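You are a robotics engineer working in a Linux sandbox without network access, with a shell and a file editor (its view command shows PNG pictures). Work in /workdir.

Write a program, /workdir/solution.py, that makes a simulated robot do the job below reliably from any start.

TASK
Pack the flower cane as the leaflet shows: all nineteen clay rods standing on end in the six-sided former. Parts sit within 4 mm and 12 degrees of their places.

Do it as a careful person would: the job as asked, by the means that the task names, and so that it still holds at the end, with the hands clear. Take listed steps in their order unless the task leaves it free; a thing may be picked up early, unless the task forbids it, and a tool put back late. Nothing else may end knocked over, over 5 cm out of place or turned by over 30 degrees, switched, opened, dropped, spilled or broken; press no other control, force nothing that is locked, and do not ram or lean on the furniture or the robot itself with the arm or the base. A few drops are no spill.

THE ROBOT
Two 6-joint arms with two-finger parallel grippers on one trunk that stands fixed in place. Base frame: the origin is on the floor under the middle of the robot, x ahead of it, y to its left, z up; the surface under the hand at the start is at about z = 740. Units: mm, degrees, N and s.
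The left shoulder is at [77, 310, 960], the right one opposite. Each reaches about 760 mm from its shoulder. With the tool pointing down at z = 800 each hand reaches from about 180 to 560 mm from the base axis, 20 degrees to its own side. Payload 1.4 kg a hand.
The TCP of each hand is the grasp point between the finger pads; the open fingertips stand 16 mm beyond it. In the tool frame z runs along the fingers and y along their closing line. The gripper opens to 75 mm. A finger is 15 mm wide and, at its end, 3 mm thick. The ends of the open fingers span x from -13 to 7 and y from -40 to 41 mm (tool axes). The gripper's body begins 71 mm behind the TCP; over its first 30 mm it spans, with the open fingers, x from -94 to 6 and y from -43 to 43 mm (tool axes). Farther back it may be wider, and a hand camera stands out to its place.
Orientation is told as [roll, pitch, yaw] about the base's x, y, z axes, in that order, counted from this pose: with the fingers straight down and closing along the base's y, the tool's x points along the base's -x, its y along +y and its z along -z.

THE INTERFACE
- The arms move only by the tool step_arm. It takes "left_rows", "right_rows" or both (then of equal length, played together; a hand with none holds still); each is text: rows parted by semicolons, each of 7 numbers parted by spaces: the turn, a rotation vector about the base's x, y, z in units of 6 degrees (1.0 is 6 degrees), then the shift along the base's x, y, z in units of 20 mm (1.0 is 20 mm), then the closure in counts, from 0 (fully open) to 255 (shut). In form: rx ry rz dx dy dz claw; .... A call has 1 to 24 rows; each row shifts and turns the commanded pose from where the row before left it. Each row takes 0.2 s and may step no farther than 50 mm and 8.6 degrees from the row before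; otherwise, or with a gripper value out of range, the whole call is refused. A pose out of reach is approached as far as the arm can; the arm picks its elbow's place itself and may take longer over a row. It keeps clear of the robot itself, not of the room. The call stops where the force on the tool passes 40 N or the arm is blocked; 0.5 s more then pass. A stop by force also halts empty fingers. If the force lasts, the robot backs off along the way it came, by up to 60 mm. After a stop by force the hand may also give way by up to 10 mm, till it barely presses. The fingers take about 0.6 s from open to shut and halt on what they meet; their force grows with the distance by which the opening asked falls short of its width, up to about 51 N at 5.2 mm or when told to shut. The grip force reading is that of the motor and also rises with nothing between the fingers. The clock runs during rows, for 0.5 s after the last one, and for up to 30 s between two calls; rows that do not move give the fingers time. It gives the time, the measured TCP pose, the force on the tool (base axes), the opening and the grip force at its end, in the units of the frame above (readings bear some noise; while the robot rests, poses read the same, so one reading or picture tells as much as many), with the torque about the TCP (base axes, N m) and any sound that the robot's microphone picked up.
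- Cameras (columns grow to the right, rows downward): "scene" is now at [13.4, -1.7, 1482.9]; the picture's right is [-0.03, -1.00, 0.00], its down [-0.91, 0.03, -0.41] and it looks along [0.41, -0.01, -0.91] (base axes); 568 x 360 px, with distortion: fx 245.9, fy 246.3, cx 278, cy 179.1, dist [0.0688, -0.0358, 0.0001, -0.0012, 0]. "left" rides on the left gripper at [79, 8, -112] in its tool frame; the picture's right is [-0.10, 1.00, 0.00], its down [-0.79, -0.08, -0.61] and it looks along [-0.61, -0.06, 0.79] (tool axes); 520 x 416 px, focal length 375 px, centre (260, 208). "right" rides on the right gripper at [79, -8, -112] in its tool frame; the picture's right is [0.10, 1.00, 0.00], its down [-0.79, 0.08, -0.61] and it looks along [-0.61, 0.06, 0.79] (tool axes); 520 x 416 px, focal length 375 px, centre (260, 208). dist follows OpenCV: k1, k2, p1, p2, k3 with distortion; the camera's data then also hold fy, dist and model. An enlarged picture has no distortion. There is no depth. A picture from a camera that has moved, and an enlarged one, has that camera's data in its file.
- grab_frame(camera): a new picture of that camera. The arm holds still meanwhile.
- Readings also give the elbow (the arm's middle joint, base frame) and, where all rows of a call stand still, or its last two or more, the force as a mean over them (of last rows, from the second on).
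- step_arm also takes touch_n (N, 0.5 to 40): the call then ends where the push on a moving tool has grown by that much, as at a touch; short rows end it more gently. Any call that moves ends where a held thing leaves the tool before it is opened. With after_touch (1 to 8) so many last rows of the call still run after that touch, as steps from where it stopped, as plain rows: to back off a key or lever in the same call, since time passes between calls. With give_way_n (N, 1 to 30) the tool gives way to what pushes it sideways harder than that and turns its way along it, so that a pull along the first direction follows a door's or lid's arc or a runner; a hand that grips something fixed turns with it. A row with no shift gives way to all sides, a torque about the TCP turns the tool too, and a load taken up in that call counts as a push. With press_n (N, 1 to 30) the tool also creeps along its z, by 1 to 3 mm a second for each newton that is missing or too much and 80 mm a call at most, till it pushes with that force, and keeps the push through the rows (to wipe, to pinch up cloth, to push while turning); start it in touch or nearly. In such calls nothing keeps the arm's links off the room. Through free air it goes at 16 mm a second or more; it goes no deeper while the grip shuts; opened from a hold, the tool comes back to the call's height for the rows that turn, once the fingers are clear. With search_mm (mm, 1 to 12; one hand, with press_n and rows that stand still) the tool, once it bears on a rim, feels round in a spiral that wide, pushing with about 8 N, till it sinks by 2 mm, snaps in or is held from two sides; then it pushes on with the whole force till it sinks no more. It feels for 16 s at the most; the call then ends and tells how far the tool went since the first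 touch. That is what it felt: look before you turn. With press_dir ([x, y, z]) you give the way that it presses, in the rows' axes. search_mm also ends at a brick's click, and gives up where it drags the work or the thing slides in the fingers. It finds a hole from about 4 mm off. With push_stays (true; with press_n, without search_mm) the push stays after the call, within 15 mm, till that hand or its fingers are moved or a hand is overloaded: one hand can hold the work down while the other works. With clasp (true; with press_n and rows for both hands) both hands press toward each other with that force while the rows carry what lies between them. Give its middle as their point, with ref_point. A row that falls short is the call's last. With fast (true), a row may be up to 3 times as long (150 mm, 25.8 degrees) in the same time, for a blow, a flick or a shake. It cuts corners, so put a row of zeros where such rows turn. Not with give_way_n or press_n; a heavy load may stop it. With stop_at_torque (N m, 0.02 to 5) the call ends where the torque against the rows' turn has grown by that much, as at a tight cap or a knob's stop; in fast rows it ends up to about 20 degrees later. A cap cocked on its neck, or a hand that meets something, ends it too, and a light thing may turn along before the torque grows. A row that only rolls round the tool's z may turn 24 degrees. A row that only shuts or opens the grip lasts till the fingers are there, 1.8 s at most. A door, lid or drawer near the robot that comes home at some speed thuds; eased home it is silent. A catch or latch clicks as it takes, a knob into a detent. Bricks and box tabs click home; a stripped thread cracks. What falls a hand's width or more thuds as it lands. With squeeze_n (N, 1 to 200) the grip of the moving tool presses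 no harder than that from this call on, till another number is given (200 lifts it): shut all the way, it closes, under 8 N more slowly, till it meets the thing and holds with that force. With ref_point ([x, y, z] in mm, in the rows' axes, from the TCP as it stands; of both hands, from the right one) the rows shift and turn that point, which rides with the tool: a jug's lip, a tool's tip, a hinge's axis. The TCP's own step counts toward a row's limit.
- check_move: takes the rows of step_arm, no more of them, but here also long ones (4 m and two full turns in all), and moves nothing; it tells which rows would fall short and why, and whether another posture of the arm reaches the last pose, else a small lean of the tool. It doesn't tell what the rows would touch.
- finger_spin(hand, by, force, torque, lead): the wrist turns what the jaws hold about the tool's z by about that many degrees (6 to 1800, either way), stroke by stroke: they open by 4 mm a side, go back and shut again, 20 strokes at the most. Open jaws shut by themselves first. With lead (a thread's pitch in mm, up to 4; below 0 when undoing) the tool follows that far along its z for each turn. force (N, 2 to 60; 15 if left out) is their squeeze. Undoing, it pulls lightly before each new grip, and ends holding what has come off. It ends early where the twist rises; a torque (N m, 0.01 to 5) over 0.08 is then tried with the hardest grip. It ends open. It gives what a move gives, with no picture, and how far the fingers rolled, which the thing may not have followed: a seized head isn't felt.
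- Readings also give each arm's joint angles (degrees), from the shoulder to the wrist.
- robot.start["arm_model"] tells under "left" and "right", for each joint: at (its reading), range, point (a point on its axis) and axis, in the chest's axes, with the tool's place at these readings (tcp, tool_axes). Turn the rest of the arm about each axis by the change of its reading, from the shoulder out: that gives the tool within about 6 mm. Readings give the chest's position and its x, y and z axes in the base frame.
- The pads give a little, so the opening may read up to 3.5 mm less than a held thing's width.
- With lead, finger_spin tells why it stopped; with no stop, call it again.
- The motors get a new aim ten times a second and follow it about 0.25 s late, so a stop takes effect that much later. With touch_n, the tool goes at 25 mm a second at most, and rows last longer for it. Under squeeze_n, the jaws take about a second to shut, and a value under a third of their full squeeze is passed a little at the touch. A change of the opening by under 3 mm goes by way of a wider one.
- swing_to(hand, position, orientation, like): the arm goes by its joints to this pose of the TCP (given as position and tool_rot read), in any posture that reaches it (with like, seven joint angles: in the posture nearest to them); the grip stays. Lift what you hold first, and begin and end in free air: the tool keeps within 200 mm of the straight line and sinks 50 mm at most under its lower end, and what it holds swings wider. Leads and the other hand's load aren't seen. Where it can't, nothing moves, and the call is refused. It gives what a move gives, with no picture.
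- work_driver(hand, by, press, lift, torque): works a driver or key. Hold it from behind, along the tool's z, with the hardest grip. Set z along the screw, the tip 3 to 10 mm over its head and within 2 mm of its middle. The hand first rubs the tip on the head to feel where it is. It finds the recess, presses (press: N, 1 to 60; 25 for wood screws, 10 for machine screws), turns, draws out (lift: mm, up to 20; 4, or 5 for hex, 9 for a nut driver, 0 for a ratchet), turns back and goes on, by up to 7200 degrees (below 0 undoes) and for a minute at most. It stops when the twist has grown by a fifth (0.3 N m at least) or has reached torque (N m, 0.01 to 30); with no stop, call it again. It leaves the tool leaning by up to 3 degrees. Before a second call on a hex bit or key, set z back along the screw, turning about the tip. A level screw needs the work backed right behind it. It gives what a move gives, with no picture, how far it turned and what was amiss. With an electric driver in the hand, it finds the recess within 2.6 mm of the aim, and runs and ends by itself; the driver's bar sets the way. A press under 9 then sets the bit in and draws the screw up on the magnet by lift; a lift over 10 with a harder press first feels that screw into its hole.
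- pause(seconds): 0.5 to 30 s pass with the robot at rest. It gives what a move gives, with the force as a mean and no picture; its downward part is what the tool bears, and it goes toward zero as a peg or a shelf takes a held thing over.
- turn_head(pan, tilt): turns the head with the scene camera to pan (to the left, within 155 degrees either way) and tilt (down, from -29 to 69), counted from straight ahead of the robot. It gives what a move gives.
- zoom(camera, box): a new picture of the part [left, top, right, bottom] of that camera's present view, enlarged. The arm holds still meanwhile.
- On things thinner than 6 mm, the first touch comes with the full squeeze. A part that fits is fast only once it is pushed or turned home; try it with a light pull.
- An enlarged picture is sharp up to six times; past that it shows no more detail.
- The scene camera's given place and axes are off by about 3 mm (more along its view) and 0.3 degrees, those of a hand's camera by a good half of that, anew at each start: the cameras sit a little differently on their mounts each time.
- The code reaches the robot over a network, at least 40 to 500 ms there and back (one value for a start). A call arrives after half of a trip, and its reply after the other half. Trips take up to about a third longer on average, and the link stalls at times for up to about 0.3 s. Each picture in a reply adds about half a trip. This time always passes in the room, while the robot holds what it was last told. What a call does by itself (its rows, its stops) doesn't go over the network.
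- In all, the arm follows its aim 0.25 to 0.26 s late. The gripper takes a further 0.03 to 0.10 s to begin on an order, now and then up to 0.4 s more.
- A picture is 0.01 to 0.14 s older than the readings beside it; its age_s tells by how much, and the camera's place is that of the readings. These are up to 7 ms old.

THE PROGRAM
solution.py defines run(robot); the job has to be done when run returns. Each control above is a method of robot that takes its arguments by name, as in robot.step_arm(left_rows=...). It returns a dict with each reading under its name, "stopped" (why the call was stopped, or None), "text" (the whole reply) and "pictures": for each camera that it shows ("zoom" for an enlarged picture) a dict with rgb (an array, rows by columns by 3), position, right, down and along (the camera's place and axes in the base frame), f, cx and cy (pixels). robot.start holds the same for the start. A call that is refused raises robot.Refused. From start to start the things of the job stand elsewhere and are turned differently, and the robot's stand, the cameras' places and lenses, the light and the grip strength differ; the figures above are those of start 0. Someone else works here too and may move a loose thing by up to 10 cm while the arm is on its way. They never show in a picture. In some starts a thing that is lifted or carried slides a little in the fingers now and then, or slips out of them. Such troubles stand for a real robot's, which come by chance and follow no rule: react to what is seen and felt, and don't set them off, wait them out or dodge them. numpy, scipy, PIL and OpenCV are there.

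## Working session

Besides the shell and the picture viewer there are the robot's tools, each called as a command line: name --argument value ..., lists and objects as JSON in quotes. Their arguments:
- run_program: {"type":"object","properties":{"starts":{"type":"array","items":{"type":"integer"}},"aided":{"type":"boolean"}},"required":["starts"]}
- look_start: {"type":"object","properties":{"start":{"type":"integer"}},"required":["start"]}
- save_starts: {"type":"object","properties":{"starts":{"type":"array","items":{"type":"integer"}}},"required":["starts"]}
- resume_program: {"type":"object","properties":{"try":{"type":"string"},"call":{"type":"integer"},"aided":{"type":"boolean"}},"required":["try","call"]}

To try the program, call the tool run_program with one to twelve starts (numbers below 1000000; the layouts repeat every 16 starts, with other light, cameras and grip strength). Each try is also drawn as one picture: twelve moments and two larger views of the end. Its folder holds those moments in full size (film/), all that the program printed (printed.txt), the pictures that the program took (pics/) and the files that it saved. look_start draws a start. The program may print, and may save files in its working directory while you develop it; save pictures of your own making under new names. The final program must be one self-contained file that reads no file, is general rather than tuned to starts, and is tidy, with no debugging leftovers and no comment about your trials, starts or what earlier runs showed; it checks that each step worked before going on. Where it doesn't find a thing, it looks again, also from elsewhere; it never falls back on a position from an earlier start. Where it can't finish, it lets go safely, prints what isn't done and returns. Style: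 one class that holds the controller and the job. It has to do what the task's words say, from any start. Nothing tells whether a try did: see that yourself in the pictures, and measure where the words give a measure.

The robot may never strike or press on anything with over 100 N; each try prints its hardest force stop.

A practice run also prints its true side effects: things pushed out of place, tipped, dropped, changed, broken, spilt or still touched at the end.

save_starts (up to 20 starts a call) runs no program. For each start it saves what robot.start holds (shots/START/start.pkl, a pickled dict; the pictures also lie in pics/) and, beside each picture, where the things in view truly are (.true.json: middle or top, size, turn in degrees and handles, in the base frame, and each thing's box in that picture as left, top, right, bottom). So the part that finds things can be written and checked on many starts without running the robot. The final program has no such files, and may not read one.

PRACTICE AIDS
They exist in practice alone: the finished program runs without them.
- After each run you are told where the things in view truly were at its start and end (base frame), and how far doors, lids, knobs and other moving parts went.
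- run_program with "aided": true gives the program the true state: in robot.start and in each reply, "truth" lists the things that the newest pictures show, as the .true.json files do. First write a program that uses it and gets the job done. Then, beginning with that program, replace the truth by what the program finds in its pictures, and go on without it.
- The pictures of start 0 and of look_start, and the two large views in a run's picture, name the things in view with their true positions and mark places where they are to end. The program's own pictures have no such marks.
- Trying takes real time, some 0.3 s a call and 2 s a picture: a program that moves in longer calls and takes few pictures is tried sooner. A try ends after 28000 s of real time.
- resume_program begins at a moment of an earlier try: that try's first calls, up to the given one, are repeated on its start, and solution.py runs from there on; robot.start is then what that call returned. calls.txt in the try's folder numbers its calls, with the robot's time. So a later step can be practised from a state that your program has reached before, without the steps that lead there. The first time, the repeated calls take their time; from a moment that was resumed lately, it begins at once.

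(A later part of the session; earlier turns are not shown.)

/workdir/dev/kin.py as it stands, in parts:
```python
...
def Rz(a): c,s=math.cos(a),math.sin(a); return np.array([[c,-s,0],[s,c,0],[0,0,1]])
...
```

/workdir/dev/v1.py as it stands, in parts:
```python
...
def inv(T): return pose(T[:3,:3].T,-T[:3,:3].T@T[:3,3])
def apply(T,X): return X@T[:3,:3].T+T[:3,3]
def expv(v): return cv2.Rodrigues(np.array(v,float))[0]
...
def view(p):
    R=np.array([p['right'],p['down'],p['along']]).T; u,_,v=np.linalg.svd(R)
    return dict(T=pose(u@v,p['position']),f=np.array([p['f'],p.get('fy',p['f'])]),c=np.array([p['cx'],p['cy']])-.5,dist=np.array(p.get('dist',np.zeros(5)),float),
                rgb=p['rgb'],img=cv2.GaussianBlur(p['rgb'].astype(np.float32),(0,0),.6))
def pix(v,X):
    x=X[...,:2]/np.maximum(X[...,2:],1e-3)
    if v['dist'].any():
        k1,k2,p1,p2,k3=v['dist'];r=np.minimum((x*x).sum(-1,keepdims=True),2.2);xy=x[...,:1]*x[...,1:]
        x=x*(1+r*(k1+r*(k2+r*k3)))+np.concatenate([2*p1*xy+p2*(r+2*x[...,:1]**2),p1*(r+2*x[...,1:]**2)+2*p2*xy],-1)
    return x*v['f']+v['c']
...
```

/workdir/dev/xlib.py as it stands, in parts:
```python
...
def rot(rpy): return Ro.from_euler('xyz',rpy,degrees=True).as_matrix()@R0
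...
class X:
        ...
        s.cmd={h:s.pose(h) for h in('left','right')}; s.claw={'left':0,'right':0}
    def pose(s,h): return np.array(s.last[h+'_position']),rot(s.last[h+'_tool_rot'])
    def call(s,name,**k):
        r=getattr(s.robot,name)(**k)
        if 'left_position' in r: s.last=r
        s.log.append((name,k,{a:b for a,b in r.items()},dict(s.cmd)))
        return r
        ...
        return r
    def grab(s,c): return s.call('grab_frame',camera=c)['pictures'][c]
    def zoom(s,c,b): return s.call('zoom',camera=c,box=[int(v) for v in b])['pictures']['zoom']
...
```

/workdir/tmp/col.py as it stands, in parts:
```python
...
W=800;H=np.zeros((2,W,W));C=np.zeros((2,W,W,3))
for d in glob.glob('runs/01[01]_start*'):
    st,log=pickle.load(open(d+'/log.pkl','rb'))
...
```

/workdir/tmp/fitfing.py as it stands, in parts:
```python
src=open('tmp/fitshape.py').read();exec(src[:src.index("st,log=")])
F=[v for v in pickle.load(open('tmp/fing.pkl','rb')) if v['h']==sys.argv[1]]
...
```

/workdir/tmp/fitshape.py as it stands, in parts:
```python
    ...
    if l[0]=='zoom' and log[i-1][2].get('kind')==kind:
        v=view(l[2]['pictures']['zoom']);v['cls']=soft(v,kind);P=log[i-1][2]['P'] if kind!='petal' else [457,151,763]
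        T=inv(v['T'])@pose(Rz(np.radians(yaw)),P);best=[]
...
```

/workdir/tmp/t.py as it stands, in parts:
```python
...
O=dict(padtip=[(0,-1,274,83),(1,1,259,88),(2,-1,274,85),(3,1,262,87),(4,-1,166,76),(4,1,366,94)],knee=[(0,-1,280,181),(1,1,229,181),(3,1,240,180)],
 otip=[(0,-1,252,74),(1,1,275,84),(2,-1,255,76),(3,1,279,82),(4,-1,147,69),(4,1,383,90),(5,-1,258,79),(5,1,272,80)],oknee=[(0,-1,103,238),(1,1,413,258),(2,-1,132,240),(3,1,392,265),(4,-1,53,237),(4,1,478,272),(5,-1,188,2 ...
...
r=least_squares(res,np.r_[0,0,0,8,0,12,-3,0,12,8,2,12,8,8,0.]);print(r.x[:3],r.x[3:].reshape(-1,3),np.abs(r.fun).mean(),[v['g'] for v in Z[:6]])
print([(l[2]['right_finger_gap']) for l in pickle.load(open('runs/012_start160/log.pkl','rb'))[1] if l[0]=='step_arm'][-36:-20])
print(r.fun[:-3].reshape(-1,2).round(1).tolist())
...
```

View /workdir/tmp/a.png

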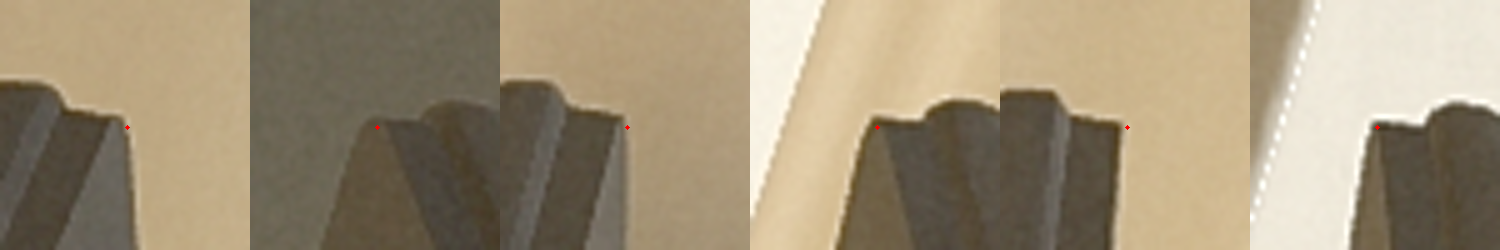

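```bash
cd /workdir; cat > tmp/t2.py <<'EOF'
s=open('tmp/t.py').read();exec(s[:s.index('def res')])
O['padtip']=[(0,-1,273,81),(1,1,259,86),(2,-1,273.5,83),(3,1,261,86),(4,-1,164.5,75),(4,1,365.5,93)];del O['otip']
def res(x):
    r=[];D=pose(expv([x[1]/100,0,x[2]/100]),[0,x[0],0])
    for k,(n,L) in enumerate(O.items()):
        for i,s,u,w in L:
            if i==5: continue
            P=x[5+3*k:8+3*k];r+=list(pix(Z[i],apply(inv(Z[i]['M'])@D,np.array([P[0],s*(P[1]+Z[i]['g']/2)+[0,x[3],x[4]][i//2],P[2]])))-[u,w])
    return np.r_[r,x[1:3],(x[9]-x[6])*20]
r=least_squares(res,np.r_[0,0,0,0,0,8,0,12,-3,0,12,8,8,0.]);print(r.x[:5],r.x[5:].reshape(-1,3),np.abs(r.fun).mean());print(r.fun[:-3].reshape(-1,2).round(1).tolist())
# finger tips in all runs: topmost dark point of each finger at gap 75
res=[]
for d in sorted(glob.glob('runs/01[01]_start*')):
    st,log=pickle.load(open(d+'/log.pkl','rb'));last=None
    for l in log:
        if 'left_position' in l[2]: last=l[2]
        if l[0]=='grab_frame' and l[1]['camera']!='scene' and last[l[1]['camera']+'_finger_gap']>74:
            h=l[1]['camera'];v=view(l[2]['pictures'][h]);M=inv(pose(rot(last[h+'_tool_rot']),last[h+'_position']))@v['T'];D=[]
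            for s in(-1,1):
                u=np.int32(pix(v,apply(inv(M),np.array([8,s*39,12]))));g=cv2.resize(v['img'][u[1]-22:u[1]+22,u[0]-22:u[0]+22,0],None,fx=4,fy=4,interpolation=cv2.INTER_CUBIC)
                m=g<(np.percentile(g,5)+np.percentile(g,70))/2;n,lab,S,c=cv2.connectedComponentsWithStats(np.uint8(m));k=1+S[1:,4].argmax();y=S[k,1];x=np.nonzero(lab[y+5]==k)[0].mean()
                D.append(M[:3,:3]@np.r_[(u-22+(np.array([x,y])+.5)/4-.5-v['c'])/v['f'],1])
            t=np.linalg.lstsq(np.c_[-D[0],D[1]],[0,last[h+'_finger_gap']+2.6,0],rcond=None)[0];res.append(np.r_[h=='left',M[:3,3],M[:3,3]+(t[0]*D[0]+t[1]*D[1])/2])
res=np.array(res);res=res[np.argsort(res[:,0],kind='stable')];print(res.round(1)[:,1:].tolist());print(np.median(res,0))
EOF
python3 tmp/t2.py | tail -n +5
```

```text
[-0.63 -0.37 -0.1   0.43  0.46] [[  7.81   0.08  11.64]
 [ -3.32   0.08  11.69]
 [  7.24   7.87 -14.53]] 0.9649875516943852
[[-0.7, -0.2], [-1.1, -1.0], [-1.0, 0.2], [-0.0, -0.5], [1.4, 1.0], [1.1, 0.3], [-0.3, 0.2], [0.4, -1.4], [-0.9, 1.2], [1.0, 0.1], [0.2, 5.1], [0.3, 1.5], [1.3, -2.4], [-0.9, -1.6], [-1.0, -2.7]]
[[79.9, -8.0, -111.9, 7.0, -1.4, 15.3], [78.7, -7.2, -112.3, 7.3, 1.5, 12.4], [79.3, -7.0, -112.6, 6.5, 1.3, 13.2], [78.9, -8.1, -112.2, 13.6, 4.2, 5.2], [77.6, -7.9, -112.3, 5.2, -1.1, 14.3], [80.0, -7.8, -112.3, 11.6, 0.4, 8.2], [79.3, -7.7, -112.4, 9.0, -0.4, 11.1], [79.9, -8.3, -112.5, 6.9, -0.9, 13.6], [77.8, -7.7, -112.5, 3.6, -0.2, 13.5], [78.7, -6.9, -112.2, 7.1, 0.2, 14.7], [79.6, -7.4, -112.3, 7.7, -0.6, 16.4], [78.2, -8.0, -112.0, 4.6, -1.1, 14.0], [77.4, -7.5, -112.2, 3.5, -0.9, 14.4], [79.1, -8.8, -112.4, 7.6, -2.4, 13.5], [78.4, -8.0, -112.3, 3.4, 0.6, 15.2], [79.4, -7.1, -112.2, 6.3, -0.0, 11.1], [80.3, 8.5, -113.1, 7.8, -0.7, 10.6], [78.3, 8.4, -113.1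, 7.6, 1.4, 10.0], [79.1, 8.9, -113.0, 6.6, 1.8, 11.9], [79.4, 6.9, -113.1, 4.7, -1.1, 17.1], [78.0, 6.8, -113.2, 7.6, -1.4, 11.2], [79.9, 8.6, -113.0, 8.4, 1.7, 14.0], [80.0, 8.0, -112.7, 8.7, 1.1, 12.8], [80.6, 8.0, -113.1, 7.4, -0.1, 15.9], [78.5, 6.9, -112.9, 6.8, 0.8, 13.7], [78.4, 8.5, -112.9, 6.4, 0.3, 14.3], [79.7, 8.2, -112.7, 6.1, -1.1, 14.4], [78.1, 6.4, -112.8, 5.4, -1.0, 16.8], [77.3, 7.5, -113.1, 0.7, -0.0, 17.7], [79.5, 6.7, -113.0, 6.6, -0.6, 12.9], [78.4, 7.0, -112.9, 7.8, -1.0, 12.1], [78.8, 8.9, -113.0, 4.3, 2.4, 13.8]]
[   0.5    78.96   -0.25 -112.67    6.84   -0.13   13.65]
```

```bash
cd /workdir; cat > tmp/t.py <<'EOF'
src=open('tmp/fitshape.py').read();exec(src[:src.index("st,log=")])
for d in ('010_start103','010_start110','010_start136','011_start171','011_start170','011_start166'):
    st,log=pickle.load(open('runs/%s/log.pkl'%d,'rb'))
    v=view([l[2]['pictures']['scene'] for l in log if l[0]=='grab_frame' and l[1]['camera']=='scene'][0])
    L=np.log(v['img']+12);m=np.uint8((L[...,2]-L[...,0]>-.32)&(v['img'][...,1]>85))
    cs=cv2.findContours(m,cv2.RETR_EXTERNAL,cv2.CHAIN_APPROX_NONE)[0]
    for c in cs:
        if cv2.contourArea(c)<5000 or c[:,0,0].max()>565 or c[:,0,1].max()>200 or c[:,0,1].min()<2: continue
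        q=cv2.approxPolyN(c,4)[0] if hasattr(cv2,'approxPolyN') else None
        q=np.array(q,float).reshape(4,2);q=q[np.argsort(q[:,1])];q=np.vstack([q[:2][np.argsort(q[:2,0])],q[2:][np.argsort(q[2:,0])]])
        def res(x):
            u=Rz(x[2])@[0,1,0];w=Rz(x[2])@[np.sin(x[3]),0,np.cos(x[3])];o=np.array([x[0],x[1],742])
            return (pix(v,apply(inv(v['T']),np.array([o+u*x[4]/2+w*x[5],o-u*x[4]/2+w*x[5],o+u*x[4]/2,o-u*x[4]/2])))-q).ravel()
        r=least_squares(res,[650,0,0,.4,400,300]);print(d,r.x[:2],np.degrees(r.x[2:4]),r.x[4:],np.abs(r.fun).max().round(1))
print(cv2.__version__)
EOF
python3 tmp/t.py; python3 -c "
from PIL import Image
im=Image.open('/workdir/runs/012_start160/film.png');print(im.size)"; ls runs/012_start160/film
```

```text
010_start103 [667.59  75.71] [ 1.03 30.47] [421.75 303.15] 0.2
010_start110 [590.1  -57.74] [-4.59 27.81] [418.9  303.52] 0.3
010_start110 [ 661.67 -636.12] [-0.95 20.64] [454.86 307.67] 15.0
010_start136 [713.35 169.46] [ 2.61 27.75] [425.85 307.53] 0.0
010_start136 [ 724.08 -639.35] [-0.43 20.2 ] [459.53 314.6 ] 13.6
011_start171 [632.38 -46.22] [-11.84  25.81] [419.76 303.58] 0.3
011_start170 [ 658.16 -114.65] [-1.69 28.13] [419.59 304.54] 0.4
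011_start166 [ 672.21 -208.69] [ 3.56 25.54] [423.06 306.01] 0.8
4.12.0
(1280, 1000)
00_0s.png
01_12s.png
02_32s.png
03_45s.png
04_57s.png
05_67s.png
06_87s.png
07_100s.png
08_114s.png
09_127s.png
10_152s.png
11_165s.png
```

View /workdir/runs/012_start160/film.png

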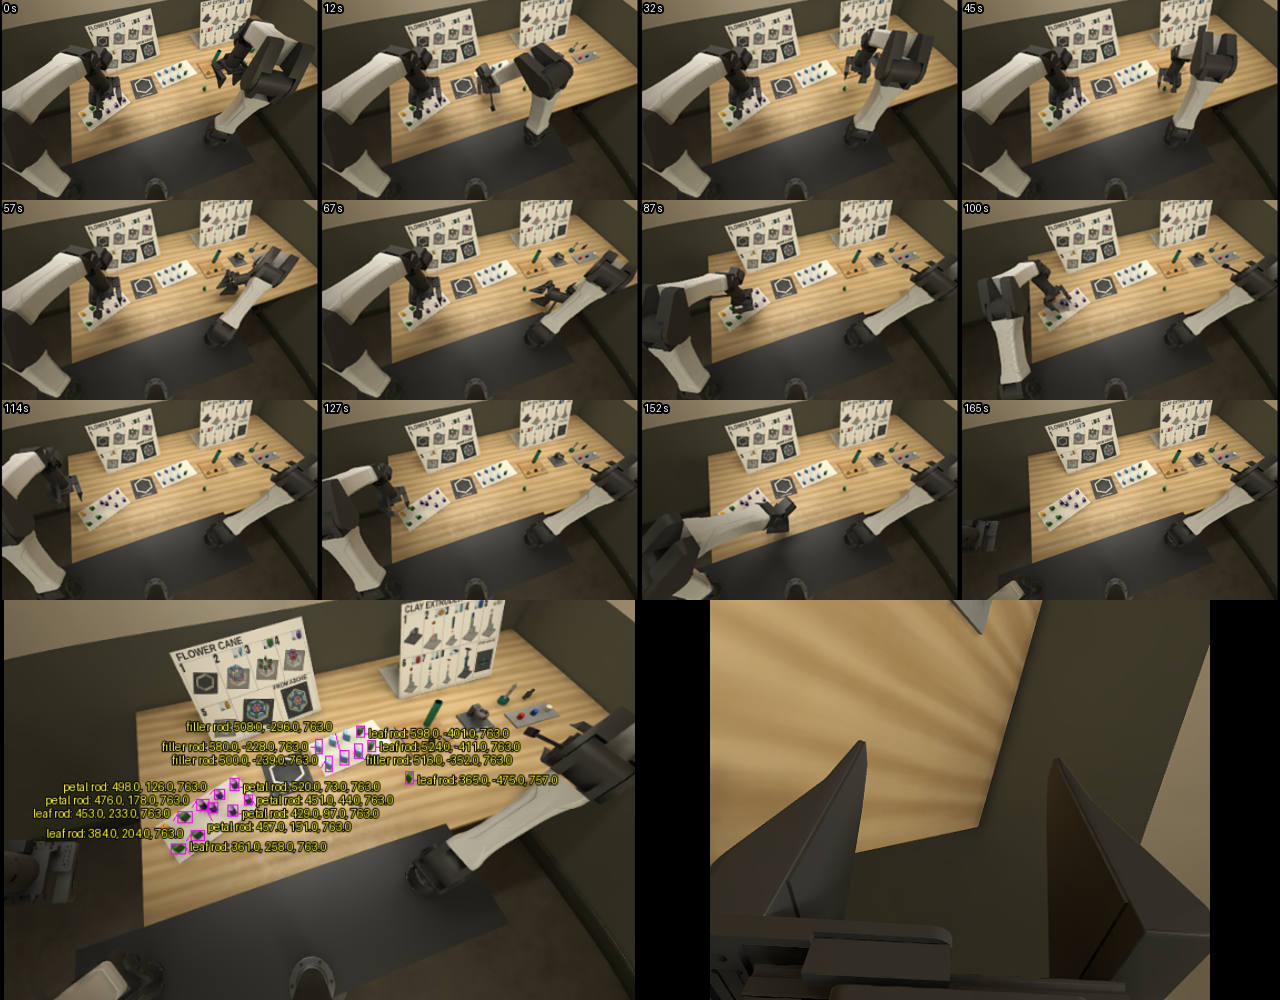

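```bash
cd /workdir; ls; ls dev tmp runs | head -150; cat dev/xlib.py; cat dev/kin.py
```

```text
dev
pics
runs
shots
solution.py
start0
tmp
dev:
e1.py
e2.py
e3.py
e4.py
e5.py
e6.py
e7.py
kin.py
v1.py
vis0.py
xlib.py

runs:
002_start1
003_start0
004_start10
005_start10
006_start10
007_start7
007_start8
008_start10
009_start12
009_start14
009_start2
009_start3
010_start101
010_start103
010_start110
010_start124
010_start136
010_start147
011_start160
011_start161
011_start162
011_start164
011_start166
011_start169
011_start170
011_start171
011_start173
011_start175
012_start160

tmp:
a.png
b.png
col.py
fing.pkl
fitfing.py
fitformer.py
fitrods.py
fitshape.py
fitshape2.py
geo.py
k1.py
k2.py
k3.py
kin0.py
m0.png
m1.png
m2.py
mo.py
mont.py
o1.txt
o2.txt
ortho.py
plot.py
s_centre.png
s_filler.png
s_leaf.png
s_petal.png
shape_centre.pkl
shape_filler.pkl
shape_leaf.pkl
shape_petal.pkl
t.py
t2.py
import numpy as np, pickle, math
from scipy.spatial.transform import Rotation as Ro
R0=np.diag([-1.,1,-1])
def rot(rpy): return Ro.from_euler('xyz',rpy,degrees=True).as_matrix()@R0
def tool(yaw,tilt): return Ro.from_euler('yz',[-tilt,yaw],degrees=True).as_matrix()@R0
class X:
    def __init__(s,robot):
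        s.robot=robot; s.last=robot.start; s.log=[]
        s.cmd={h:s.pose(h) for h in('left','right')}; s.claw={'left':0,'right':0}
    def pose(s,h): return np.array(s.last[h+'_position']),rot(s.last[h+'_tool_rot'])
    def call(s,name,**k):
        r=getattr(s.robot,name)(**k)
        if 'left_position' in r: s.last=r
        s.log.append((name,k,{a:b for a,b in r.items()},dict(s.cmd)))
        return r
    def move(s,h,p,R=None,claw=None,step=40,ang=8,hold=0,**k):
        p0,Ra=s.cmd[h]; p=np.array(p,float)
        if R is None: R=Ra
        if claw is not None: s.claw[h]=claw
        rv=np.degrees(Ro.from_matrix(R@Ra.T).as_rotvec()); d=p-p0
        n=max(1,math.ceil(np.linalg.norm(d)/step),math.ceil(np.linalg.norm(rv)/ang))
        rows=[' '.join('%.5f'%v for v in [*(rv/n/6),*(d/n/20)])+' %d'%s.claw[h]]*n+['0 0 0 0 0 0 %d'%s.claw[h]]*hold
        s.cmd[h]=(p,R)
        for i in range(0,len(rows),24):
            r=s.call('step_arm',**{h+'_rows':';'.join(rows[i:i+24])},**k)
        q,Q=s.pose(h)
        if r['stopped']: print(h,'t',r['time'],'cmd',p.round(1),'err',(q-p).round(1),np.degrees(Ro.from_matrix(Q@R.T).as_rotvec()).round(1),'F',r[h+'_force'],'gap',r[h+'_finger_gap'],r[h+'_grasp_force'],'q',r[h+'_joint angles'],r['stopped'],list(r.get('pictures',{})))
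        return r
    def grab(s,c): return s.call('grab_frame',camera=c)['pictures'][c]
    def zoom(s,c,b): return s.call('zoom',camera=c,box=[int(v) for v in b])['pictures']['zoom']
    def save(s): pickle.dump((s.robot.start,s.log),open('log.pkl','wb'))
def proj(p,P):
    d=np.array(P,float)-p['position']; z=d@p['along']
    return np.stack([p['cx']+p['f']*(d@p['right'])/z,p['cy']+p.get('fy',p['f'])*(d@p['down'])/z],-1)
BASE={'left':np.array([60.,300,960]),'right':np.array([60.,-300,960])}
def Rx(a): c,s=math.cos(a),math.sin(a); return np.array([[1,0,0],[0,c,-s],[0,s,c]])
def Ry(a): c,s=math.cos(a),math.sin(a); return np.array([[c,0,s],[0,1,0],[-s,0,c]])
def Rz(a): c,s=math.cos(a),math.sin(a); return np.array([[c,-s,0],[s,c,0],[0,0,1]])
def fk(h,q,full=False):
    t=np.radians(q); R1=Rz(t[0]); p1=BASE[h]; p2=p1+R1@[20,0,0]
    R2=R1@Ry(t[1]); p3=p2+R2@[0,0,264]; R3=R2@Ry(t[2]); p4=p3+R3@[245,0,60]
    R4=R3@Ry(t[3]); w=p4+R4@[0,0,-74]; R5=R4@Rx(t[4]); R=R5@Rz(t[5])@R0
    p=w+R@[44,0,166.3]
    if not full: return p,R
    P=np.array([p1,p2,p3,p4,w,w]);A=np.array([[0,0,1],R1[:,1],R1[:,1],R1[:,1],R4[:,0],R5[:,2]])
    return p,R,P,A
def jac(h,q):
    p,R,P,A=fk(h,q,True); return np.vstack([np.cross(A,p-P).T,A.T])
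def ik(h,p,R):
    w=p-R@[44,0,166.3]-BASE[h]; t1=math.atan2(w[1],w[0]); M=Rz(-t1)@R@R0
    t5=-math.asin(M[1,2]); a=math.atan2(M[0,2],M[2,2]); t6=math.atan2(M[1,0],M[1,1])
    r=math.hypot(w[0],w[1])-20+74*math.sin(a); z=w[2]+74*math.cos(a)
    L=math.hypot(245,60); c=(r*r+z*z-264**2-L*L)/(2*264*L)
    if abs(c)>1: return None
    b=math.acos(c); t2=math.atan2(r,z)-math.atan2(L*math.sin(b),264+L*math.cos(b)); t3=b-math.atan2(245,60)
    return np.degrees([t1,t2,t3,a-t2-t3,t5,t6])
def joints(h,r):
    j=r[h+'_joint angles']; s=1 if h=='right' else -1
    return np.array([s*j[0],j[1],j[3]-90,j[4]-90,-s*(j[5]-90),-s*j[6]])
def fuse(h,r):
    q=joints(h,r); p,R=fk(h,q); J=jac(h,q)*np.pi/180
    e=np.r_[(np.array(r[h+'_position'])-p)/.07,Ro.from_matrix(rot(r[h+'_tool_rot'])@R.T).as_rotvec()/np.radians(.035),np.zeros(6)]
    A=np.vstack([J[:3]/.07,J[3:]/np.radians(.035),np.eye(6)/.035])
    return q+np.linalg.lstsq(A,e,rcond=None)[0]
```

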